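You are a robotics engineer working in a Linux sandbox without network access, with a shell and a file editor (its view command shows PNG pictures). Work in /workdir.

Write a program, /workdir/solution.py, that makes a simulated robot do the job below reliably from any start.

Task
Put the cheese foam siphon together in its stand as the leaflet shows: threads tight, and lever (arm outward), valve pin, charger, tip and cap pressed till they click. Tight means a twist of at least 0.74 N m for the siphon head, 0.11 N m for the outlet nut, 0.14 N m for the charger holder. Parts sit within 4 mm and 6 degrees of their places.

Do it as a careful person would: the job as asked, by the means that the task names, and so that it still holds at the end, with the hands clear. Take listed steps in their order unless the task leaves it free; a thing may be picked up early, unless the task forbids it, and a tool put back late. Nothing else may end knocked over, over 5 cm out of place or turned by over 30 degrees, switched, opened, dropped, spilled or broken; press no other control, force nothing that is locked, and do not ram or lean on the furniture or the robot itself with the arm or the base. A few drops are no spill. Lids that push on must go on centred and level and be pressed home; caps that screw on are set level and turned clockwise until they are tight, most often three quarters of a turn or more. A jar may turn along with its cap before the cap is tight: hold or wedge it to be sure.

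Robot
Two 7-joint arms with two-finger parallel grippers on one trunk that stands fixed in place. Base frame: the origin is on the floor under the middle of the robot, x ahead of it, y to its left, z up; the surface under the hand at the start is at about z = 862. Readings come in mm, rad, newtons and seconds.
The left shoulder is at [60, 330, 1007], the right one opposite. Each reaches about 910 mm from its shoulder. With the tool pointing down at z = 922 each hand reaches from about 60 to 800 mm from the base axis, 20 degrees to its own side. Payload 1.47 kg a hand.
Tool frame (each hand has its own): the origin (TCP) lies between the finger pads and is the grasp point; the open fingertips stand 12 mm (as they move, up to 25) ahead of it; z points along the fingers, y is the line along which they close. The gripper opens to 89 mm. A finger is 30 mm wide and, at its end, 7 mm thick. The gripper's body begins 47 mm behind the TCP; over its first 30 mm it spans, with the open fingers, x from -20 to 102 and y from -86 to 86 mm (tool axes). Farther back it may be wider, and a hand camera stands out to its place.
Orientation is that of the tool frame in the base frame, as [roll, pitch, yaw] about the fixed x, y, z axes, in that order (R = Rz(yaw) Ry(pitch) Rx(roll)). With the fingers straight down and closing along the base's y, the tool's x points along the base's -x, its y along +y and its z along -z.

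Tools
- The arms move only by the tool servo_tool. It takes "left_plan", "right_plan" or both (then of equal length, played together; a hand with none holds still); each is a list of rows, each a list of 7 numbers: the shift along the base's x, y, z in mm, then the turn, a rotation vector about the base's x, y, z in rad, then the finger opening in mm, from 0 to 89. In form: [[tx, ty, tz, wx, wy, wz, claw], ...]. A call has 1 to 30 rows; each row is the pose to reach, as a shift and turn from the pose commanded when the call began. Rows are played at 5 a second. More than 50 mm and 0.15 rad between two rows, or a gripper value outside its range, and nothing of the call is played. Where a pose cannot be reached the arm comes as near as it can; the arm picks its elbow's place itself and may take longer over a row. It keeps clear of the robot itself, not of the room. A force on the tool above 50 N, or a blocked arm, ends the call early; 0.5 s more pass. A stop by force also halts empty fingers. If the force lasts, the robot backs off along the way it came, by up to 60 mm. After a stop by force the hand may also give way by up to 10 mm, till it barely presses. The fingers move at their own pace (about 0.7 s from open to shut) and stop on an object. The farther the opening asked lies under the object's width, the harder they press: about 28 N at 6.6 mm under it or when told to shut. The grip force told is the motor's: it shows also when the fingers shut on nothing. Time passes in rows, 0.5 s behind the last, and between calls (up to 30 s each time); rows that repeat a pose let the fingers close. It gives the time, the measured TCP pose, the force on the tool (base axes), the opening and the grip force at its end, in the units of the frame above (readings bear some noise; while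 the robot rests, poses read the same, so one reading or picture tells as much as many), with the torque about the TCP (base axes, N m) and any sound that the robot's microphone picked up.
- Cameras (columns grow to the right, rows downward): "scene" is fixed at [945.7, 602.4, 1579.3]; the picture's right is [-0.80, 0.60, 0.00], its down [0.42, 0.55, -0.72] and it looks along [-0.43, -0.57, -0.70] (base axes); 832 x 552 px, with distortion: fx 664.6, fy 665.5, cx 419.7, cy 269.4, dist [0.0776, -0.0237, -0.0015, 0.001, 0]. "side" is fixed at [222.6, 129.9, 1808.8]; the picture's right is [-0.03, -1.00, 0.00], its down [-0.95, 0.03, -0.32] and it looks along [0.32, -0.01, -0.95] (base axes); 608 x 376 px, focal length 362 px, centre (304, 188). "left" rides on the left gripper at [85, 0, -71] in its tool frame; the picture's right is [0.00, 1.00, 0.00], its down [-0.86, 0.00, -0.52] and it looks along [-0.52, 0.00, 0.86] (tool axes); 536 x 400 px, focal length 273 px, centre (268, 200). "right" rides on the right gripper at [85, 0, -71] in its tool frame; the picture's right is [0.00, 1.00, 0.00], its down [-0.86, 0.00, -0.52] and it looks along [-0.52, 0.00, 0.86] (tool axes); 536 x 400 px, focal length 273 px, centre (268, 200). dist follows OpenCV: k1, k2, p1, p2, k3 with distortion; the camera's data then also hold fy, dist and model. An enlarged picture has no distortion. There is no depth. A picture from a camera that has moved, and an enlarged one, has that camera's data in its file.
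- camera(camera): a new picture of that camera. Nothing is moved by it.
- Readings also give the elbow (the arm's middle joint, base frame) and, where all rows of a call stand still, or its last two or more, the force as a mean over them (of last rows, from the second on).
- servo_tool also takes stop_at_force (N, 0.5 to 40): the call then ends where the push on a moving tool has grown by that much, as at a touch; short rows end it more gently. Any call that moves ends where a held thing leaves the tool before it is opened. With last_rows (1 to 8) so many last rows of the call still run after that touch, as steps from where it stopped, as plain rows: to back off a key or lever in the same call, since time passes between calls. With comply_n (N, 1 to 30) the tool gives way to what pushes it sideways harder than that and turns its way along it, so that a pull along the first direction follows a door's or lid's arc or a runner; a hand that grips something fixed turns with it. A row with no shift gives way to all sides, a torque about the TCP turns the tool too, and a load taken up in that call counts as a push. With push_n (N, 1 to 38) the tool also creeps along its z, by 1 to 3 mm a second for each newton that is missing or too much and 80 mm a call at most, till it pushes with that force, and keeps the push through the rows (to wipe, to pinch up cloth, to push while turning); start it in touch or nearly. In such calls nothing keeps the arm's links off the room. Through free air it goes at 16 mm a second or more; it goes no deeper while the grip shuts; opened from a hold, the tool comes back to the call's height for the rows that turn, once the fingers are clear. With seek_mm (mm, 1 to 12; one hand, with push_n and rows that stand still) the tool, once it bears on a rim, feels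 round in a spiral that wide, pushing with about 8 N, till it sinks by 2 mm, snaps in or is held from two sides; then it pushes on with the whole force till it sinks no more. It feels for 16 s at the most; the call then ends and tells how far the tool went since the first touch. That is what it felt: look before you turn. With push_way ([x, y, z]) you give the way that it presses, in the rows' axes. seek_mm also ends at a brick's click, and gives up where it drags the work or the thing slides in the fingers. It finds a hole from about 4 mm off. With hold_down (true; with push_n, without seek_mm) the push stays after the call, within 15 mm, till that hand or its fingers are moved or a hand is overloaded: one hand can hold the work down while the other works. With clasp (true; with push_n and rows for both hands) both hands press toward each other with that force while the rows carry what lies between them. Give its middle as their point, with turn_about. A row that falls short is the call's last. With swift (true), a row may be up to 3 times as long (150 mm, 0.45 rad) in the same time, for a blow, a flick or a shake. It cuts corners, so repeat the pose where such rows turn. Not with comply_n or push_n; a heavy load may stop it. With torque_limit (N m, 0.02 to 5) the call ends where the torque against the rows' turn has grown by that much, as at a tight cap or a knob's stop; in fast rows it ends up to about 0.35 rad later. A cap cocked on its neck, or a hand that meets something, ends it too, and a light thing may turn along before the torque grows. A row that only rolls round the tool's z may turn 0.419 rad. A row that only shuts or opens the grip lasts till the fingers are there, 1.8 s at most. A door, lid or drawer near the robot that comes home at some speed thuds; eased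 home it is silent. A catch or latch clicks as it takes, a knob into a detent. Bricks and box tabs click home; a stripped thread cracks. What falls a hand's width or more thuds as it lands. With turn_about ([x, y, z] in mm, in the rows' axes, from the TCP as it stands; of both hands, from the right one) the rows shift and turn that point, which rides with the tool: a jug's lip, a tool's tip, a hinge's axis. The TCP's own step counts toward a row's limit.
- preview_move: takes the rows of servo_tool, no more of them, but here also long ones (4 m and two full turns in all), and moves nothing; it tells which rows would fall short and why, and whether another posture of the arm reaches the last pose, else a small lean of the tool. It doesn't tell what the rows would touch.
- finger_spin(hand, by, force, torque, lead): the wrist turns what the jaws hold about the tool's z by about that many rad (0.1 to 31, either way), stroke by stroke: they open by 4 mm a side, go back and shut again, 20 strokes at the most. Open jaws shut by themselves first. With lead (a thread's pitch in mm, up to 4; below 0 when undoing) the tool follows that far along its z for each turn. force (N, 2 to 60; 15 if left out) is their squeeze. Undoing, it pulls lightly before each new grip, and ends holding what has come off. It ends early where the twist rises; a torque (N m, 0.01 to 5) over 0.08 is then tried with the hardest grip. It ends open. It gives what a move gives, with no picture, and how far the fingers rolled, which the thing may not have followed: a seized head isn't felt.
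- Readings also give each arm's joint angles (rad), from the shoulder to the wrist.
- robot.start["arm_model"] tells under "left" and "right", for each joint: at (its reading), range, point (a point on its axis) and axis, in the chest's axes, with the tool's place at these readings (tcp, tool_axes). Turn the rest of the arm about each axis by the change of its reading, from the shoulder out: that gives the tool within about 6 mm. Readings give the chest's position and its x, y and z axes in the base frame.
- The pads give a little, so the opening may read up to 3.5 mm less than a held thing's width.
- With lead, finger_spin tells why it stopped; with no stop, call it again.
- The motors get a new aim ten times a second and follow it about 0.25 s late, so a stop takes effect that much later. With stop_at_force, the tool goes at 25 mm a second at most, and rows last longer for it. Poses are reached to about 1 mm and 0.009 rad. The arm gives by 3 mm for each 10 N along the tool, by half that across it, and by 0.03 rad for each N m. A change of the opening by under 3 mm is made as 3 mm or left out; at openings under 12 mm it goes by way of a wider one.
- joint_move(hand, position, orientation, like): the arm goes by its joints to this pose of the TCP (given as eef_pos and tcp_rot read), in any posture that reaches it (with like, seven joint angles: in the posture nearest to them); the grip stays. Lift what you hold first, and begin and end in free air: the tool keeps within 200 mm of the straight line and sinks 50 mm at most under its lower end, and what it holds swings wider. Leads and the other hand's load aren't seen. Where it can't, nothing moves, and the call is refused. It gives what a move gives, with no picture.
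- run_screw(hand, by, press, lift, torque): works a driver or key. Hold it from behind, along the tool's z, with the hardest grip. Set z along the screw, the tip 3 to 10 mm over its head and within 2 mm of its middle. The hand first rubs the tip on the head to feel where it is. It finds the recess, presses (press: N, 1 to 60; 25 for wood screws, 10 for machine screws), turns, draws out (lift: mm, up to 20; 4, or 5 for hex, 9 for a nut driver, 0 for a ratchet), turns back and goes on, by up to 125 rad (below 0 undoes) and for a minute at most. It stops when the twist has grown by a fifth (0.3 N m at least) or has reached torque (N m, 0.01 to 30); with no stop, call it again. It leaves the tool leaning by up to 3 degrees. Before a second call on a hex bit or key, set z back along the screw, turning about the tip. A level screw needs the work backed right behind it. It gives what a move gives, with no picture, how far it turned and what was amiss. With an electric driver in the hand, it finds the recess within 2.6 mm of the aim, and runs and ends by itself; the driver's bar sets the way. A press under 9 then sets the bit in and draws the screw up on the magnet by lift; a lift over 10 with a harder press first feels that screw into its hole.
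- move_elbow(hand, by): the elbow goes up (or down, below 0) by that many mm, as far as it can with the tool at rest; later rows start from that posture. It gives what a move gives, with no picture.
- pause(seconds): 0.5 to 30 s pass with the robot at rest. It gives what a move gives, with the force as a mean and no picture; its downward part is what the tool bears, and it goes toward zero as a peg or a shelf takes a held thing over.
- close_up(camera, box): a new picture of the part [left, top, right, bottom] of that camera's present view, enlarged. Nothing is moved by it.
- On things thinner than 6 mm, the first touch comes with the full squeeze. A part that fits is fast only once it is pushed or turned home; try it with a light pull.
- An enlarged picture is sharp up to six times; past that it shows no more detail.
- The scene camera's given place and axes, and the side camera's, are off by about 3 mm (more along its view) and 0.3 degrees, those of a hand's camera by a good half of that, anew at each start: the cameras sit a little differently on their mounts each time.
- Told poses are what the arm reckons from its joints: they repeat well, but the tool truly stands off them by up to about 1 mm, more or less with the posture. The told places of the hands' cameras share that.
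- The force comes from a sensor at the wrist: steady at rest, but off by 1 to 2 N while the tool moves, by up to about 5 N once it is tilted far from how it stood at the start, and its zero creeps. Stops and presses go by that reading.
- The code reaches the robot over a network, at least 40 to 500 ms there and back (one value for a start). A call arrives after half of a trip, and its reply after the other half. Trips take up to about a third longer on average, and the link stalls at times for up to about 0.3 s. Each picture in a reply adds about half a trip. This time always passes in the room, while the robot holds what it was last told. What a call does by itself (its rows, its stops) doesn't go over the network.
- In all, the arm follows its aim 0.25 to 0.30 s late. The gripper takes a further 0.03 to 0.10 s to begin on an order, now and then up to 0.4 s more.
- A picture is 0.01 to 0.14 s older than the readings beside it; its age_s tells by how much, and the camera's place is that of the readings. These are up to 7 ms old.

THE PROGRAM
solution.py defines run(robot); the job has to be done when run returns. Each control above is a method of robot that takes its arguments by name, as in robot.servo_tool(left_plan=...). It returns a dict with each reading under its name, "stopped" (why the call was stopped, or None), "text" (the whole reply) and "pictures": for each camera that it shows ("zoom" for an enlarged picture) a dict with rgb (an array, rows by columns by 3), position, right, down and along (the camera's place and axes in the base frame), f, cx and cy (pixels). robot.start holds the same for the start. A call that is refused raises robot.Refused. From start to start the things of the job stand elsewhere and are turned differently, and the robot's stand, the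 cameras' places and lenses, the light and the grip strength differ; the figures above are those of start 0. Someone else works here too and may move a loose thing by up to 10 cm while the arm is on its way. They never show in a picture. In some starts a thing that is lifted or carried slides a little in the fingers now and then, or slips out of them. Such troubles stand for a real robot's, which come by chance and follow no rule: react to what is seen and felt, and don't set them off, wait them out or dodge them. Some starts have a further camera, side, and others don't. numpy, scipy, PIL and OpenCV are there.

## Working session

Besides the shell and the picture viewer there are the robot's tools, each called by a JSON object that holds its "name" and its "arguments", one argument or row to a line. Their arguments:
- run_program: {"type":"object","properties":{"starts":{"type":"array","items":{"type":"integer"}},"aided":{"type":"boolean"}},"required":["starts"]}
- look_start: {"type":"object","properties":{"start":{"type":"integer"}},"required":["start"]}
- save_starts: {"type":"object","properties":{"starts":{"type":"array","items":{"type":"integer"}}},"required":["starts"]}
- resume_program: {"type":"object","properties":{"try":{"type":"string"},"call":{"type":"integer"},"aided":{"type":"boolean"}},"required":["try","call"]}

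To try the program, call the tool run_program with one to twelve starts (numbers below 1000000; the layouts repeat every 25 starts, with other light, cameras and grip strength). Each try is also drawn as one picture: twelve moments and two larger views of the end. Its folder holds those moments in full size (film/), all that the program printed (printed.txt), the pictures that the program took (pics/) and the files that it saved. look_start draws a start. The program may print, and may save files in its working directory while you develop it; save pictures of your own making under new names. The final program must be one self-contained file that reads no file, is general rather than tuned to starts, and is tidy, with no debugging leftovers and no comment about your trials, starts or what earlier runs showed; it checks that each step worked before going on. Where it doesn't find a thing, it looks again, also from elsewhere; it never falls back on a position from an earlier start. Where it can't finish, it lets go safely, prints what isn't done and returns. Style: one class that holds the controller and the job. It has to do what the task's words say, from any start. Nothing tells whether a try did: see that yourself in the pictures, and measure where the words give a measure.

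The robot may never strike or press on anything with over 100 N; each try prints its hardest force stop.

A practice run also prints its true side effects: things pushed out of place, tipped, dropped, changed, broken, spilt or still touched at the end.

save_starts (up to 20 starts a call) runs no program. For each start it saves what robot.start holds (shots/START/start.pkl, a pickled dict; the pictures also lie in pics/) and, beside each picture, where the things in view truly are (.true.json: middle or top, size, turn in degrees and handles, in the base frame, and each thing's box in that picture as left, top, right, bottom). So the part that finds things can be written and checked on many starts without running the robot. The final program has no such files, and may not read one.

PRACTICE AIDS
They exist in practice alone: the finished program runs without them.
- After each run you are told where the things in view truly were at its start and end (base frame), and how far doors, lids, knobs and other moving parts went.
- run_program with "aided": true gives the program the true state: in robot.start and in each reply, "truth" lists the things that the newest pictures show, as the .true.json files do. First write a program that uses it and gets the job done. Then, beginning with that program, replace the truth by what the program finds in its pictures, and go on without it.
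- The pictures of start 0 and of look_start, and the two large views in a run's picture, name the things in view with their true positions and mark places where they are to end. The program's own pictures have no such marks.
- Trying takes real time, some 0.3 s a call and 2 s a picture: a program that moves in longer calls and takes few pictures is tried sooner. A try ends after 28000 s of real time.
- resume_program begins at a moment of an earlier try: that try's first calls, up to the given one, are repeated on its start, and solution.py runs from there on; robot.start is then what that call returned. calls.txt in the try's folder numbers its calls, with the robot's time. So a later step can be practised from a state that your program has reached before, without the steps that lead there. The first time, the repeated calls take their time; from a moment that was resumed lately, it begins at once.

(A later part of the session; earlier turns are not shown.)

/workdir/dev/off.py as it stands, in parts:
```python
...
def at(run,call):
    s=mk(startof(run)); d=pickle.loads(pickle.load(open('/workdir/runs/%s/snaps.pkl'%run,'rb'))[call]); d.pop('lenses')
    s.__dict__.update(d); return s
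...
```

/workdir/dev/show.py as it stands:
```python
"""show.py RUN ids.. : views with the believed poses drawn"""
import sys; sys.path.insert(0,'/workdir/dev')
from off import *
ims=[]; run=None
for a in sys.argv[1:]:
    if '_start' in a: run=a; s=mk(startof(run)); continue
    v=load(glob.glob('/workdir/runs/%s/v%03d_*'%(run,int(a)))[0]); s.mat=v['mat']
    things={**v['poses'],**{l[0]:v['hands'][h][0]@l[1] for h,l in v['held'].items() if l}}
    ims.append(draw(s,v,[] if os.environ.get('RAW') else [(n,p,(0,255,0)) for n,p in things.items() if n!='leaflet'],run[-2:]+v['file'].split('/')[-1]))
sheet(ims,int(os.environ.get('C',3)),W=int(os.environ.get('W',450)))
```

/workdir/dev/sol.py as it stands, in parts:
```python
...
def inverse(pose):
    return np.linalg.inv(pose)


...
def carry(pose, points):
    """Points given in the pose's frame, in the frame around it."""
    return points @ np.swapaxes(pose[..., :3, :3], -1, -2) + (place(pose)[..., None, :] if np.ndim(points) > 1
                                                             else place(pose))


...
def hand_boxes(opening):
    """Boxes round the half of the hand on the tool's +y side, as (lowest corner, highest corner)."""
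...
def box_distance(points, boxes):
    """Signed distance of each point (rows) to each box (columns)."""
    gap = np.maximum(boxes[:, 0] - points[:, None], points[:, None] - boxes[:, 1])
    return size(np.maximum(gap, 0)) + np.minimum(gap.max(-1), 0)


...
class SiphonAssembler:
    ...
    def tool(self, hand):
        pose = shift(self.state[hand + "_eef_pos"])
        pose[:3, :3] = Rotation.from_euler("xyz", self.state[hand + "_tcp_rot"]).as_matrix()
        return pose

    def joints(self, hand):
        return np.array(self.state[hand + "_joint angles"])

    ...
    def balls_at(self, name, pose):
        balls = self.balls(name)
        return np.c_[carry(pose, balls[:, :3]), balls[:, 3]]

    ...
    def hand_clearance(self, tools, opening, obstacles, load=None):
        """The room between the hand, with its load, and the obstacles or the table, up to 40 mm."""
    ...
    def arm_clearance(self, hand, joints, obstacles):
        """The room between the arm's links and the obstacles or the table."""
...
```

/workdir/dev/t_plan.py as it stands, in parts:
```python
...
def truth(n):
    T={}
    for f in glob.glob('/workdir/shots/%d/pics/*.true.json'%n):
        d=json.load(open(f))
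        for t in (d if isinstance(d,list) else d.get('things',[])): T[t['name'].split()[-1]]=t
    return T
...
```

```bash
cd /workdir; for r in 34 42; do n=$(grep -B3 "> lower lever" runs/019_start$r/printed.txt | grep -o '^#[0-9]*' | tail -1 | tr -d '#'); dev/span 019_start$r $n $((n+20)) 130| grep -v " jm " | sed '/install lever/q'; done; grep -n -i "stopped" runs/019_start31/printed.txt | grep -v "touch\|torque grew" | cut -c1-330; grep -h "left the tool" runs/*/printed.txt | wc -l;  grep -h "PULLTEST\|camera \[" runs/019*/printed.txt | head
```

```text
#313 steer<lower r -0.8,0.6,-10.3 r0.00 c0 stop=4 -> 521,-170.6,1010 F 2.2,0.9,2.8 w8.5 g28 (6s)
 > lower lever True
 truth lever [508.0, -148.0, 1032.0] yaw 84.0 tilt 1 [1016.0, 1048.0]
#315 let_go<set_in r 0,0,0 r0.00 c20 -> 520.6,-170.7,1009.5 F 3.3,0.2,0.6 w19.2 g0 (3s)
#316 let_go<set_in r -11.2,-43.4,-3.4 r0.00 c20 -> 509.3,-213.9,1005.9 F 2.1,0.5,0.2 w19.2 g0 (3s)
 > set_in lever True
#318 press<fasten r 0,0,0 r0.00 c0 -> 509.5,-213.8,1005.9 F 1.9,0.6,0.3 w0 g20 (1s)
#322 press<fasten r -0.6,-1.1,-36.2 r0.00 c0 stop=5 -> 496.6,-146.5,1079 F -0.2,-0.2,0 w0 g21 (2s)
#323 press<fasten r -0.1,0.3,-11.3 r0.01 c0 stop=4 -> 496.7,-146.3,1070.7 F -0.4,-0.4,0.6 w0 g22 (5s) touch
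#324 press<fasten r 0,0,0 r0.00 c0 push=14 -> 498,-146,1070.3 F -1.3,-1.4,14.2 w0 g22 (6s)
#325 press<fasten r 0,0,0 r0.00 c0 push=26 -> 499.2,-145.5,1069.2 F -1.8,-2.4,26.3 w0 g22 (6s) heard: snap
#326 press<fasten r 0,0,60.4 r0.00 c0 -> 496.1,-146.4,1111.1 F -0.3,-0.3,-0.2 w0 g20 (3s)
 > press lever True
 truth lever [507.0, -155.0, 1031.0] yaw 56.0 tilt 0 [1016.0, 1046.0]
 measure lever [71, 72] score 0.34 part moved [ 1.25 1.91 -0.62] [ 0. -0. 0.05] siphon moved [ 1.24 1.28 -0.56] [-0.] offset [ 0. -0.08 0.12] [-0.01 -0. -0.05] err [ 3. 9.6 -1.5] tilt 0/0 err [ 1.1 2.8 -0.3] tilt 0/0 [0.64 0.63] [0.34 0.34]
 > sits lever True
 truth lever [507.0, -155.0, 1031.0] yaw 56.0 tilt 0 [1016.0, 1046.0]
 > install lever True
#314 steer<lower r 0.5,-0.2,-9.7 r0.01 c0 stop=4 -> 488.7,-104.8,1013.7 F -0.5,0.3,2.7 w8.4 g28 (6s)
 > lower lever True
 truth lever [478.0, -82.0, 1032.0] yaw 81.0 tilt 1 [1017.0, 1047.0]
#316 let_go<set_in r 0,0,0 r0.00 c19 -> 488.8,-104.8,1012.7 F 0.5,-0.2,-0.6 w19.1 g0 (4s)
#317 let_go<set_in r -13.5,-42.9,-2.2 r0.00 c19 -> 474.6,-147.3,1010.8 F -0.4,0.1,-0.4 w19.1 g0 (4s)
 > set_in lever True
#319 press<fasten r 0,0,0 r0.00 c0 -> 475,-147,1010.8 F -0.3,0,-0.2 w0 g21 (1s)
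#323 press<fasten r 0,0.4,-36.4 r0.01 c0 stop=5 -> 466,-81,1079.2 F -0.1,0.3,0.3 w0 g20 (2s)
#324 press<fasten r 0,0.5,-11.1 r0.01 c0 stop=4 -> 466.1,-80.8,1070.6 F -0.2,0,0.8 w0 g22 (5s) touch
#325 press<fasten r 0,0,0 r0.00 c0 push=14 -> 467.6,-80.3,1070.4 F -1.3,-2,14.2 w0 g22 (6s)
#326 press<fasten r 0,0,0 r0.00 c0 push=26 -> 468.1,-80.5,1069.2 F -1.4,-2.9,25.4 w0 g22 (5s) heard: snap
#327 press<fasten r 0,0,59.8 r0.00 c0 -> 466.3,-80.5,1110.6 F -0.2,0.2,0.3 w0 g20 (3s)
 > press lever True
 truth lever [477.0, -85.0, 1031.0] yaw 70.0 tilt 0 [1016.0, 1046.0]
 measure lever [74, 75] score 0.34 part moved [ 1.12 -0.68 0.52] [-0.01 -0.04 0.05] siphon moved [ 0.64 -1.12 0.11] [0.] offset [-0.26 0.21 0.13] [ 0.01 0.04 -0.04] err [ 2.3 1.7 -0. ] tilt 2/0 err [ 1.4 -1.2 0.8] tilt 0/0 [0.61 0.6 ] [0.34 0.34]
 > sits lever True
 truth lever [477.0, -85.0, 1031.0] yaw 70.0 tilt 0 [1016.0, 1046.0]
 > install lever True
469:#442 t845 pick<fetch r 1.2,0.6,-29.4 r0.01 c34 -> 628.7,-358.6,909.9 F -0.5,0.5,0.1 M -0.06,-0.07,0.01 w34.9 g0 (1s) stops so far: 1, the hardest at 50 N stopped in row 1 (right hand): the force on the tool passed its limit at 50 N (the readings are from after the stop); the commanded pose is now the measured one
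4
```

```bash
cd /workdir; grep -H "left the tool" runs/*/printed.txt | cut -c6-130; dev/span 019_start31 437 452 140 | grep -v "^ >"; cat dev/off.py | grep -A12 "^def at\|^def plan_view" | cut -c1-220 | head -30
```

```text
019_start39/printed.txt:#480 t1099 pick<fetch r 6.2,0.3,59.7 r0.00 c0 -> 514.2,-287,948.7 F 0.2,-0.7,0.5 M 0.1,0,-0.07 w0 g21
019_start40/printed.txt:#74 t216 put_down<relay l jm [424.  75. 945.] q [0.3 0.4 0.  1.6 0.  1.2 0. ] DEV 0.62 stopped (left 
019_start42/printed.txt:#521 t852 pick<fetch l 1.8,3,59.9 r0.00 c0 -> 404.4,22.7,952.1 F 0.4,0,-0.2 M -0.01,0.06,-0.02 w0 g17
019_start42/printed.txt:#548 t883 pick<fetch l 0.9,3.4,59.9 r0.00 c0 -> 407.7,21.3,951.3 F 0.3,-0.1,0.3 M 0.02,0.05,-0.02 w0 
#439 pick<fetch r 0,0,0 r0.00 c34 -> 366.9,-498.1,1156.6 F -0.4,0.4,-0.3 w34.9 g0 (2s)
#440 pick<fetch r jm [ 628. -360. 931.]
 seen charger v110 worth 1.03 score 0.74 shown 1.00 [ 643.6 -342.2 862.1] err [ 0.9 -1. 3. ] tilt 92/90
#442 pick<fetch r 1.2,0.6,-29.4 r0.01 c34 -> 628.7,-358.6,909.9 F -0.5,0.5,0.1 w34.9 g0 (1s) stops so far: 1, the hardest at 50 N the force on the tool passed its limit at 50 N (the readings are from after the stop); the commanded pose is now the measured one
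 seen charger v111 worth 1.14 score 0.82 shown 1.00 [ 643.9 -341.9 862.5] err [ 1.2 -0.7 3.5] tilt 92/90
#444 pick<fetch r 0.8,0.5,-10.4 r0.01 c34 -> 628.8,-358.1,899.1 F -0.4,0.2,-0.1 w34.9 g0 (2s) stops so far: 1, the hardest at 50 N
#445 pick<fetch r 0.7,0,-16.6 r0.01 c34 stop=6 -> 629.7,-357.8,882.8 F -0.8,1.5,1.1 w34.9 g0 (2s) stops so far: 1, the hardest at 50 N
#446 pick<fetch r -0.2,-0.3,-3.3 r0.01 c34 stop=5 -> 629.4,-358.8,879.6 F -0.7,0.5,-0.1 w34.9 g0 (2s) stops so far: 1, the hardest at 50 N
#447 pick<fetch r 0,0,0 r0.00 c0 -> 629.5,-358.8,879.5 F -0.5,0.4,-0.4 w18.1 g28 (2s) stops so far: 1, the hardest at 50 N
#448 pick<fetch r 0,0,60 r0.00 c0 -> 629.3,-359.1,939 F -0.3,0.2,-1 w18.1 g28 (3s) stops so far: 1, the hardest at 50 N
#449 line_up<set_in r jm [ 348. -85. 1191.] stops so far: 1, the hardest at 50 N
#450 line_up<set_in r jm [ 447. -1. 1141.] stops so far: 1, the hardest at 50 N
#451 steer<line_up r -0.4,0.3,-27.9 r0.00 c0 stop=5 -> 447.3,-1.1,1113 F -0.4,0.6,-0.7 w18.1 g28 (5s) stops so far: 1, the hardest at 50 N
def at(run,call):
    s=mk(startof(run)); d=pickle.loads(pickle.load(open('/workdir/runs/%s/snaps.pkl'%run,'rb'))[call]); d.pop('lenses')
    s.__dict__.update(d); return s
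def plan_view(s,text='',k=0.62):
    im=np.full((int(750*k),int(860*k),3),235,np.uint8)
    px=lambda p:(int((430-p[1])*k),int((950-p[0])*k))
    cv2.fillPoly(im,[np.array([px(carry(s.mat,np.r_[MAT_HALF*c,0])) for c in((1,1),(1,-1),(-1,-1),(-1,1))])],(200,230,200))
    for h in HANDS: cv2.circle(im,px(s.shoulder[h]),int(540*k),(255,150,150),1)
    for n,p in s.poses.items():
        for b in s.balls_at(n,p): cv2.circle(im,px(b),max(int(b[3]*k),1),(150,150,150),-1)
    for n,p in s.poses.items(): cv2.putText(im,n[:3],px(s.middle(n)+(-4,14,0)),0,.4,(0,0,200),1)
    cv2.putText(im,text,(4,16),0,.6,(0,0,0),1); return im
```

```bash
cd /workdir; cat > tmp/a.py <<'EOF'
import sys; sys.path.insert(0,'/workdir/dev')
from off import *
for c in (440,442,446):
    s=at('019_start31',c); h='right'; T=s.tool(h)
    for n in ('leaflet','block'):
        ob=s.balls_at(n,s.poses[n])
        loc=carry(inverse(T),ob[:,:3]); loc[:,1]=abs(loc[:,1]); d=box_distance(loc,hand_boxes(34))-ob[:,3:]
        print(c,n,'hand',s.hand_clearance(T[None],34,ob).round(1),'box',d.min(0).round(0),'arm',s.arm_clearance(h,s.joints(h)[None],ob).round(1))
    print(s.joints(h),T[:3,:3].round(2).tolist())
print(s.poses['leaflet'].round(2), s.truth['leaflet'], s.mat.round(2))
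EOF
python3 tmp/a.py; dev/span 019_start39 474 480 140| grep -v "^ >"; dev/span 019_start42 514 521 140 | grep -v "^ >"; C=3 python3 dev/show.py 019_start31 110 111 019_start44 70 71 73 76
```

```text
#474 pick<fetch r -8.3,-0.3,-27.8 r0.00 c43 -> 514.8,-287.8,914.3 F 0.5,-0.7,0.8 w43.8 g0 (1s)
 seen holder v103 worth 0.85 score 0.55 shown 1.00 [ 484.3 -301.2 876.6] err [ 1.3 -1.2 1.6] tilt 90/90
#476 pick<fetch r -0.8,1.1,-6.2 r0.00 c43 -> 514.7,-286.1,907.2 F 0.6,-0.8,0.5 w43.8 g0 (1s)
#477 pick<fetch r -5.9,-0.8,-15.3 r0.00 c43 stop=6 -> 508.2,-286.9,891.9 F 0.5,-0.8,0.3 w43.8 g0 (2s)
#478 pick<fetch r -0.3,-0.1,-2.9 r0.01 c43 stop=5 -> 508.2,-286.9,889.5 F 0.6,-0.8,0.4 w43.8 g0 (1s)
#479 pick<fetch r 0,0,0 r0.00 c0 -> 509.9,-290.1,889.9 F 3.2,-4.8,0.9 w26.9 g28 (2s)
#480 pick<fetch r 6.2,0.3,59.7 r0.00 c0 -> 514.2,-287,948.7 F 0.2,-0.7,0.5 w0 g21 (3s) the held thing left the tool; the commanded pose is now the measured one
#515 pick<fetch l 0.4,-2.8,-29.7 r0.00 c43 -> 404.9,24.3,916 F 0.3,-0.1,0.3 w42.8 g0 (1s)
 seen holder v103 worth 0.87 score 0.56 shown 1.00 [386.2 26.2 875.9] err [ 2.2 -1.8 0.9] tilt 90/90
#517 pick<fetch l -0.5,-1.5,-5 r0.01 c43 -> 404.3,22,911.2 F 0.6,-0.2,0.2 w42.8 g0 (1s)
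#518 pick<fetch l -1.4,-1.8,-16.9 r0.00 c43 stop=6 -> 402.9,20.9,893.5 F 0.4,-0.3,0.2 w42.8 g0 (2s)
#519 pick<fetch l -0.3,-1.1,-2.1 r0.00 c43 stop=5 -> 403,19.6,891.9 F 0.4,-0.2,0.3 w42.8 g0 (1s)
#520 pick<fetch l 0,0,0 r0.00 c0 -> 402.5,19.6,892.1 F 0.7,0.1,0.4 w26.9 g28 (2s)
#521 pick<fetch l 1.8,3,59.9 r0.00 c0 -> 404.4,22.7,952.1 F 0.4,0,-0.2 w0 g17 (3s) the held thing left the tool; the commanded pose is now the measured oneTraceback (most recent call last):
  File "/workdir/tmp/a.py", line 6, in <module>
    ob=s.balls_at(n,s.poses[n])
                    ~~~~~~~^^^
KeyError: 'leaflet'
```

View /workdir/tmp/m.jpg

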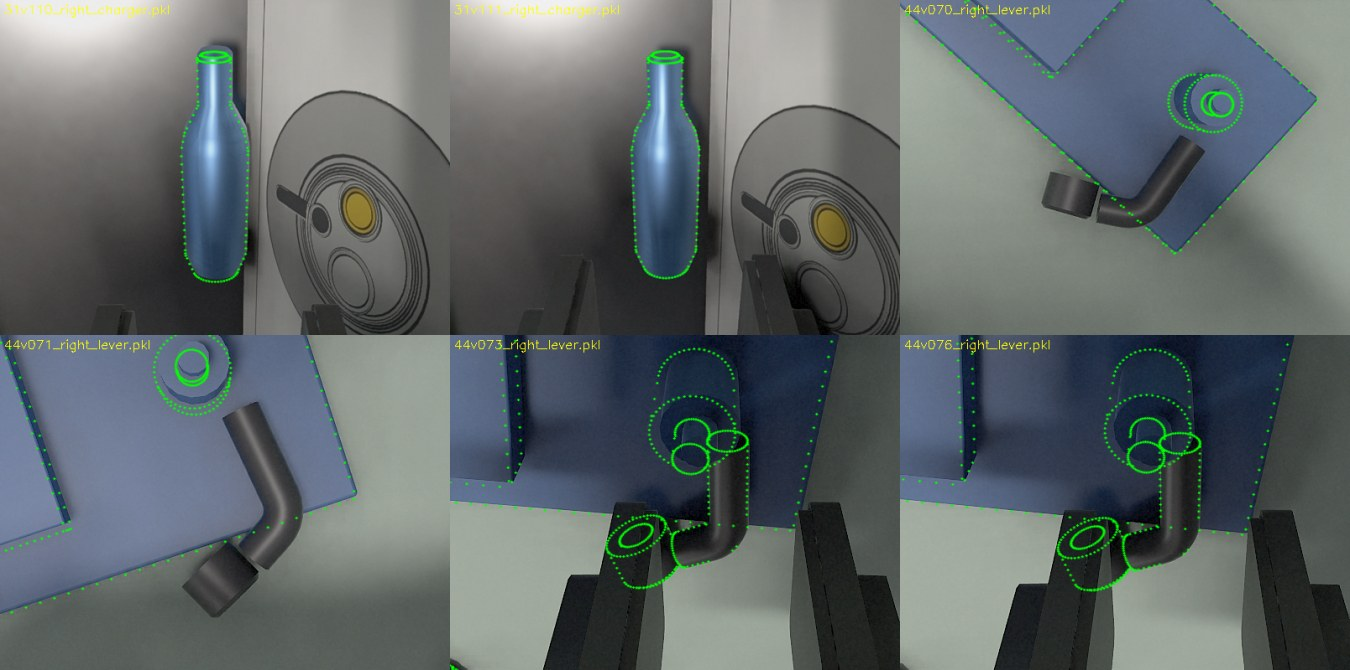

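```bash
cd /workdir && ls && wc -l src/*.py
```

```text
__pycache__
dev
pics
runs
shots
solution.py
src
start0
tmp
   278 src/0_head.py
    61 src/1_init.py
   277 src/2_plan.py
   125 src/3_see.py
   167 src/4_fit.py
   284 src/5_find.py
   218 src/6_take.py
   186 src/7_set.py
   153 src/8_fasten.py
    94 src/9_run.py
  1843 total
```

```bash
cd /workdir && cat src/0_head.py src/1_*.py
```

```text
"""Puts the cheese foam siphon together in its stand.

Units are mm, rad and newtons. A pose is a 4 x 4 matrix, in the base frame unless said otherwise.
A part's own frame has its origin in the middle of its foot, with z up as it sits in the siphon.
"""
import heapq
import itertools
import operator
import re

import cv2
import numpy as np
from scipy.spatial.transform import Rotation

X, Y, Z = np.eye(3)
HANDS = ("left", "right")
OTHER = {"left": "right", "right": "left"}
WORTH = operator.itemgetter("worth")

# The arm's links with all joints at zero; the left arm counts every other joint the other way round.
UPPER_ARM = np.array([52.5, 0, 293.0])
FOREARM = np.array([-77.5, 0, 342.5])
WRIST = np.array([-76.0, 0, 246.8])
JOINT_SIGNS = {"left": np.array([-1, 1, -1, 1, -1, 1, -1]), "right": np.ones(7)}
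JOINT_SPARE = np.array([(0.1, -0.1), (0.1, -0.1), (0.1, -0.1), (0.9, -0.3), (0.1, -0.1), (0.6, -0.4), (0.1, -0.1)])

MAT_Z = 862.0
TABLE_Z = 850.0
MAT_HALF = np.array([187.5, 330.0])
LEAFLET_LEAN = 0.52

# Turned shapes: (radius, height, colour of the face that begins there), from the foot's middle outward.
PROFILES = {
    "stand": [(0, 0, "steel"), (59.7, 0, "steel"), (59.7, 7.1, "steel"), (58.6, 8.9, "steel"), (36.6, 8.9, "steel"),
              (36.6, 38, "steel"), (33.6, 38, "steel"), (32.2, 36.4, "steel"), (32.2, 9.5, "steel"), (0, 9.5, None)],
    "bottle": [(0, 0, None), (25, 0, None), (30.85, 4.8, None), (30.85, 112.4, None), (21.85, 128.3, None),
               (21.85, 145.2, "steel"), (18.75, 145.2, "steel"), (18.75, 20, "steel"), (0, 20, None)],
    "sieve": [(0, 0, None), (15, 0, "white"), (17.6, 3, "white"), (17.6, 14, "white"), (21.5, 14, "white"),
              (21.5, 18, "white"), (15, 18, "steel"), (15, 3.1, "steel"), (0, 3.1, None)],
    "gasket": [(10.4, 0, "red"), (13, 0, "red"), (14.5, 1.5, "red"), (14.5, 6, "red"), (21.4, 6, "red"),
               (21.4, 10, "red"), (10.4, 10, "red"), (10.4, 0, None)],
    "head": [(0, 15, "steel"), (22.5, 15, "steel"), (22.5, 0, "steel"), (28.8, 0, "steel"), (29.05, 4.2, "black"),
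             (29.05, 23.9, "steel"), (28.95, 28.9, "steel"), (26.93, 32, "steel"), (0, 32, None)],
    "outlet": [(0, 0, None), (7.95, 0, "steel"), (7.95, 11.4, "steel"), (7.45, 11.9, "steel"), (5.3, 11.9, "steel"),
               (4.5, 11.2, "steel"), (4.5, 0, "steel"), (0, 0, None)],
    "inlet": [(0, 0, None), (9.85, 0, "steel"), (9.85, 11.4, "steel"), (9.27, 11.9, "steel"), (5.6, 11.9, "steel"),
              (4.8, 11.2, "steel"), (4.8, 0, "steel"), (0, 0, None)],
    "peg": [(0, 0, None), (3, 0, "steel"), (3, 6, "steel"), (2, 7, "steel"), (0, 7, None)],
    "lever": [(0, 8, "black"), (3.9, 8, "black"), (3.9, 0, "black"), (7, 0, "black"), (7, 9.1, "black"),
              (6, 10.1, "black"), (0, 10.1, None)],
    "stub": [(0, 0, "black"), (4, 0, "black"), (4, 6.5, None)],
    "bend": [(4, 0, "black"), (4, 3, None)],
    "arm": [(0, 0, "black"), (4, 0, "black"), (4, 19, None)],
    "pin": [(0, 0, "brass"), (2.8, 0, "brass"), (3.85, 1, "brass"), (3.85, 4, None), (3.85, 5.9, "brass"),
            (3.85, 24.1, None), (3.85, 26, "brass"), (3.85, 29, "brass"), (2.8, 30, "brass"), (0, 30, None)],
    "nut": [(0, 33, "black"), (8.9, 33, "black"), (8.9, 0, "black"), (11.6, 0, "black"), (11.6, 34.1, "black"),
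            (10.6, 36, "black"), (4.8, 36, "black"), (4.8, 43, "black"), (3.8, 44, "black"), (0, 44, None)],
    "charger": [(0, 0, "blue"), (3.1, 0, "blue"), (4.1, 0.9, "blue"), (4.1, 12.7, "blue"), (7.8, 20, "blue"),
                (8.9, 25, "blue"), (8.9, 56.8, "blue"), (6.8, 62.9, "blue"), (0, 65.2, None)],
    "holder": [(0, 70, "black"), (11.5, 70, "black"), (11.5, 0, "steel"), (13.5, 0, "steel"),
               (13.5, 44.1, "black"), (13.8, 72, "steel"), (13.3, 74.3, "steel"), (11, 77, "steel"), (0, 77, None)],
    "tip": [(0, 8, None), (5.3, 8, None), (5.3, 0.8, None), (6.1, 0, "white"), (9.5, 0, "white"), (9.5, 16, "white"),
            (6, 22, "white"), (5, 31, "white"), (4, 33, "white"), (0, 33, None)],
    "cap": [(0, 10, None), (5.8, 10, None), (5.8, 0, "yellow"), (9, 0, "yellow"), (9, 15, "yellow"),
            (7, 18, "yellow"), (0, 18, None)],
    "siphon": [(0, 0, None), (60, 0, None), (60, 9, None), (31, 9, None), (31, 250, None), (0, 250, None)],
    "post": [(0, 0, None), (7.5, 0, "blue"), (7.5, 19, "blue"), (3, 19, "blue"), (3, 27, "blue"), (0, 27, None)],
}
OUTLET = np.array([-17.0, 0, 32])
INLET = np.array([15.0, 0, 32])
PEG = np.array([-3.0, -21, 32])
ARM_END = np.array([28.1, 0, -18.1])
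ARM_SLANT = -0.335

# Things that are more than one turned shape: (profile, where its foot is, its turn about y).
COMPOUNDS = {
    "head": [("head", (0, 0, 0), 0), ("outlet", OUTLET, 0), ("inlet", INLET, 0), ("peg", PEG, 0)],
    "bosses": [("outlet", OUTLET, 0), ("inlet", INLET, 0), ("peg", PEG, 0)],
    "lever": [("lever", (0, 0, 0), 0), ("stub", (8.5, 0, 6), 1.66), ("bend", (20.2, 0, 3.2), -0.96),
              ("arm", ARM_END, ARM_SLANT)],
    "tower": [("stand", (0, 0, 0), 0), ("bottle", (0, 0, 8), 0)],
    "block": [("post", (60, 6, 4), 0)],
    "leaflet": [],
}
# Square shapes: (lowest corner, highest corner, colour).
BOXES = {
    "block": [((-85, -29, 0), (85, 29, 4), "blue"), ((-85, -16, 4), (25, 28, 14), "blue")],
    "leaflet": [((0, -210, 7), (3, 210, 305), "white")],
}
# Colours against the mat's, as logarithms of lightness, green and warmth: (usual value, usual spread).
SHADES = np.float32([(1 / 3, 1 / 3, 1 / 3), (-0.5, 1, -0.5), (1, 0, -1)])
COLOURS = {
    "steel": ((-0.5, -0.10, 0.0), (2.0, 0.06, 0.2)), "white": ((0.3, -0.09, 0.04), (1.0, 0.055, 0.15)),
    "black": ((-1.6, -0.07, -0.02), (1.0, 0.075, 0.25)), "red": ((-0.7, -0.56, 1.08), (1.5, 0.35, 0.7)),
    "brass": ((-0.8, 0.28, 1.05), (1.5, 0.35, 0.75)), "yellow": ((-0.4, 0.38, 1.4), (1.5, 0.45, 0.9)),
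    "blue": ((-0.7, -0.08, -0.8), (1.5, 0.25, 0.5)),
}
# The edges of these things show less clearly than those of the others.
FAINT = ("stand", "tower", "bottle", "head", "pin", "nut", "holder", "block", "leaflet")
# Where a camera looks over the mat from: (along the mat's x, to the hand's own side, height).
OVERLOOKS = ((0, 165, 380), (110, 230, 320), (-100, 230, 320), (110, 0, 320), (-100, 0, 320))
SURE, LIKELY, POSSIBLE = 0.8, 0.64, 0.44
FACETS = 48
STANDING = ("stand", "bottle", "sieve", "gasket", "head", "cap", "block", "tower")
PARTS = ("stand", "bottle", "sieve", "gasket", "head", "lever", "pin", "nut", "charger", "holder", "tip", "cap")
SEARCH_ORDER = ("stand", "block", "bottle", "head", "sieve", "gasket", "holder", "charger", "cap", "pin", "nut", "tip",
                "lever")

# Where a part is taken: (height of the spot on its axis, width there, how far the fingertips reach past the spot,
# how far the spot may lie off the pads' middle, the height that has to stay bare to set the part in).
# With no bare height, the lying part is taken by its two ends, only to be laid elsewhere.
HANDLES = {
    "stand": [(26, 73.4, 11, 4, 10)], "bottle": [(85, 61.7, 12, 6, 45), (138, 43.7, 7, 7, 45)],
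    "sieve": [(16, 43, 5, 9, 0)], "gasket": [(8, 43, 5, 9, -8)], "head": [(16, 58, 11, 4, -2)],
    "lever": [(5, 8, 4, 10, -99), (5, 10.1, 6, 7, None)], "pin": [(22, 7.7, 4, 8, 13.3), (15, 30, 4, 7, None)],
    "nut": [(26, 23.2, 8, 7, 13.5), (22, 44, 8, 7, None)],
    "charger": [(46, 17.8, 8, 7, 22), (28, 17.8, 8, 7, 22), (32.6, 65.2, 8, 7, None)],
    "holder": [(56, 27.4, 9, 7, 40), (28, 27.4, 9, 7, 40), (38.5, 77, 9, 7, None)],
    "tip": [(10.5, 19, 7, 7, 1.2), (16.5, 33, 7, 7, None)], "cap": [(10, 18, 6, 7, -4)],
}
WIDTHS = {name: handles[0][1] for name, handles in HANDLES.items()}
# Where a part goes: (the part that bears it, its place and turn on that, how deep the two engage).
SEATS = {
    "bottle": ("stand", 8 * Z, 0, 30), "sieve": ("bottle", 131 * Z, 0, 14), "gasket": ("sieve", 12 * Z, 0, 6),
    "head": ("bottle", 133 * Z, 0, 19), "lever": ("head", PEG, -np.pi / 2, 7), "pin": ("head", OUTLET, 0, 12),
    "nut": ("head", OUTLET, 0, 30), "charger": ("head", INLET, 0, 12), "holder": ("head", INLET, 0, 65),
    "tip": ("nut", 36 * Z, 0, 8), "cap": ("tip", 23 * Z, 0, 10),
}
SQUASHED = {"gasket": 28}
CLICKING = ("lever", "pin", "charger", "tip", "cap")
EASY_REACH = 520
EASY_PICK = 6.0
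STROKE = -3.6
CROWN = {"head": 14, "nut": 20, "holder": 54}
TIGHT = {"head": 0.74, "nut": 0.11, "holder": 0.14}


def unit(v):
    return v / (np.linalg.norm(v, axis=-1, keepdims=True) + 1e-12)


def dot(a, b):
    return np.sum(a * b, axis=-1)


def size(v):
    return np.linalg.norm(v, axis=-1)


def heading(azimuth, elevation=0.0):
    azimuth, elevation = np.broadcast_arrays(azimuth, elevation)
    return np.stack([np.cos(azimuth) * np.cos(elevation), np.sin(azimuth) * np.cos(elevation), np.sin(elevation)], -1)


def bearing(v):
    return np.arctan2(v[..., 1], v[..., 0])


def wrap(angle):
    return (angle + np.pi) % (2 * np.pi) - np.pi


def circle(count):
    return np.arange(count) * 2 * np.pi / count


def grid(*axes):
    return [a.ravel() for a in np.meshgrid(*axes, indexing="ij")]


def evenly(weights, count):
    """Indices of so many samples, spread by their weights."""
    shares = np.sort(np.arange(count) * 0.618034 % 1)
    return np.searchsorted(np.cumsum(weights), shares * weights.sum())[:count * (len(weights) > 0)]


def shift(*v):
    """The pose(s) of a plain shift, given as one vector or as x, y and z."""
    v = np.asarray(v[0]) if len(v) == 1 else np.stack(np.broadcast_arrays(*v), -1)
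    pose = np.tile(np.eye(4), v.shape[:-1] + (1, 1))
    pose[..., :3, 3] = v
    return pose


def turn(axis, angle=1.0):
    """The pose(s) of a plain turn by the rotation vector axis * angle."""
    vector = np.asarray(angle, float)[..., None] * axis
    pose = np.tile(np.eye(4), vector.shape[:-1] + (1, 1))
    pose[..., :3, :3] = Rotation.from_rotvec(vector.reshape(-1, 3)).as_matrix().reshape(vector.shape + (3,))
    return pose


def inverse(pose):
    return np.linalg.inv(pose)


def place(pose):
    return pose[..., :3, 3]


def axis(pose, i=2):
    return pose[..., :3, i]


def carry(pose, points):
    """Points given in the pose's frame, in the frame around it."""
    return points @ np.swapaxes(pose[..., :3, :3], -1, -2) + (place(pose)[..., None, :] if np.ndim(points) > 1
                                                             else place(pose))


def twist(start, end):
    """The rotation vector that turns one pose's axes into another's."""
    return Rotation.from_matrix((end @ inverse(start))[:3, :3]).as_rotvec()


def angles(pose):
    """Roll, pitch and yaw of a pose."""
    yaw = bearing(axis(pose, 0))
    rest = turn(Z, -yaw) @ pose
    return [float(np.arctan2(-rest[1, 2], rest[1, 1])), float(np.arctan2(-rest[2, 0], rest[0, 0])), float(yaw)]


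def tip_ahead(opening):
    """How far the fingertips stand ahead of the TCP at this opening."""
    return np.sqrt(55.0 ** 2 - (opening / 2 - 9) ** 2) - 30.0


def hand_boxes(opening):
    """Boxes round the half of the hand on the tool's +y side, as (lowest corner, highest corner)."""
    y, z = opening / 2, tip_ahead(opening)
    return np.array([
        [(-15.5, y, z - 38), (15.5, y + 6.5, z)], [(-8.5, y, z - 45), (8.5, y + 13, z - 11.5)],
        [(-14, y + 1, z - 52), (14, y + 22, z - 38)], [(-14, y + 2, z - 75), (14, y + 38, z - 52)],
        [(-12, 0, -98), (12, y + 46, -48)], [(-26, 0, -82), (26, 57, -44)], [(-42, 0, -165), (42, 62, -78)],
        [(-62, 0, -124), (-35, 22, -74)], [(67, 0, -106), (114, 17, -55)], [(38, 0, -135), (85, 10, -80)]])


def box_distance(points, boxes):
    """Signed distance of each point (rows) to each box (columns)."""
    gap = np.maximum(boxes[:, 0] - points[:, None], points[:, None] - boxes[:, 1])
    return size(np.maximum(gap, 0)) + np.minimum(gap.max(-1), 0)


def box_corners(boxes):
    return np.array([corner for box in boxes for corner in itertools.product(*zip(box[0], box[1]))], float)


def boxes_cut(points, eye, boxes):
    """Whether the line from each point to the eye passes through one of the boxes."""
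    way = (eye - points + 1e-9)[:, None, None]
    reach = (boxes - points[:, None, None]) / way
    enter, leave = reach.min(2).max(-1), reach.max(2).min(-1)
    return (np.maximum(enter, 0.002) < np.minimum(leave, 1)).any(1)


def profile_cut(points, eye, profile):
    """Whether the line from each point to the eye passes through a face of the turned shape."""
    corners = np.array([corner[:2] for corner in profile], float)
    sides = np.diff(corners, axis=0)
    outward, upward = (unit(sides)[:, ::-1] * (1, -1)).T
    start, way = points[:, None], unit(eye - points)[:, None]
    level = outward * corners[:-1, 0] + upward * (corners[:-1, 1] - start[..., 2])
    a = outward ** 2 * dot(way[..., :2], way[..., :2]) - (upward * way[..., 2]) ** 2 + 1e-12
    b = outward ** 2 * dot(start[..., :2], way[..., :2]) + upward * way[..., 2] * level
    c = outward ** 2 * dot(start[..., :2], start[..., :2]) - level ** 2
    far = (np.multiply.outer((1, -1), np.sqrt(np.maximum(b ** 2 - a * c, 0))) - b) / a
    hits = start + far[..., None] * way
    off = np.stack([size(hits[..., :2]), hits[..., 2]], -1) - corners[:-1]
    on_face = size(off - np.clip(dot(off, sides) / dot(sides, sides), 0, 1)[..., None] * sides) < 0.01
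    return (on_face & (far > 0)).any((0, 2))


def displaced(pose, middle, change):
    """The pose after a shift (first three numbers) and a turn (last three) about a point of its own."""
    pivot = carry(pose, middle)
    return shift(pivot + change[:3]) @ turn(change[3:]) @ shift(-pivot) @ pose


class SiphonAssembler:
    """The controller of both arms and their cameras, and the job itself."""

    def __init__(self, robot):
        self.robot = robot
        self.state = dict(robot.start)
        model = robot.start["arm_model"]
        self.shoulder = {h: np.add(robot.start["chest position"], model[h]["point"][0]) for h in HANDS}
        self.limits = {h: np.array(model[h]["range"]) for h in HANDS}
        self.claw = {h: 89.0 for h in HANDS}
        self.aimed = {h: place(self.tool(h)) for h in HANDS}
        self.held = {h: None for h in HANDS}      # (part, its pose in the tool frame)
        self.poses = {}                           # of the things that are not in a hand
        self.built = []                           # the parts that sit in the siphon
        self.done = []                            # those of them that are fast and checked
        self.clicks = 0
        self.mat = None
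        self.site = None                          # where the stand is to be
        self.lenses = dict(robot.start["pictures"])
        self.mount = {h: inverse(self.tool(h)) @ self.camera_pose(self.lenses[h]) for h in HANDS}
        self.mount_error = {h: np.zeros(3) for h in HANDS}
        self.mat_colour = {}
        self.cache = {}

    # ------------------------------------------------------------------ readings and plain moves

    def command(self, control, **arguments):
        reply = getattr(self.robot, control)(**arguments)
        self.state.update(reply)
        self.clicks += bool(re.search("heard:.*(snap|click)", reply["text"]))
        return reply

    def tool(self, hand):
        pose = shift(self.state[hand + "_eef_pos"])
        pose[:3, :3] = Rotation.from_euler("xyz", self.state[hand + "_tcp_rot"]).as_matrix()
        return pose

    def joints(self, hand):
        return np.array(self.state[hand + "_joint angles"])

    def opening(self, hand):
        return float(np.clip(self.state[hand + "_gripper_width"], 0, 89))

    def force(self, hand):
        return np.array(self.state[hand + "_contact_force"])

    def nudge(self, hand, by=(0, 0, 0), rotation=(0, 0, 0), claw=None, pace=30.0, swing=0.14, rest=0, **options):
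        """Shift and turn the tool along a straight line, by pace mm and swing rad a row at most."""
        if claw is not None:
            self.claw[hand] = float(np.clip(claw, 0, 89))
        count = int(np.clip(np.ceil(max(size(by) / pace, size(rotation) / swing)), 1, 30 - rest))
        rows = [[float(v) for v in np.r_[by, rotation] * min(i + 1, count) / count] + [self.claw[hand]]
                for i in range(count + rest)]
        reply = self.command("servo_tool", **{hand + "_plan": rows}, **options)
        self.aimed[hand] = place(self.tool(hand)) if reply["stopped"] else self.aimed[hand] + by
        return reply

    def slide(self, hand, goal, **options):
        now = self.tool(hand)
        return self.nudge(hand, place(goal) - place(now), twist(now, goal), **options)
```

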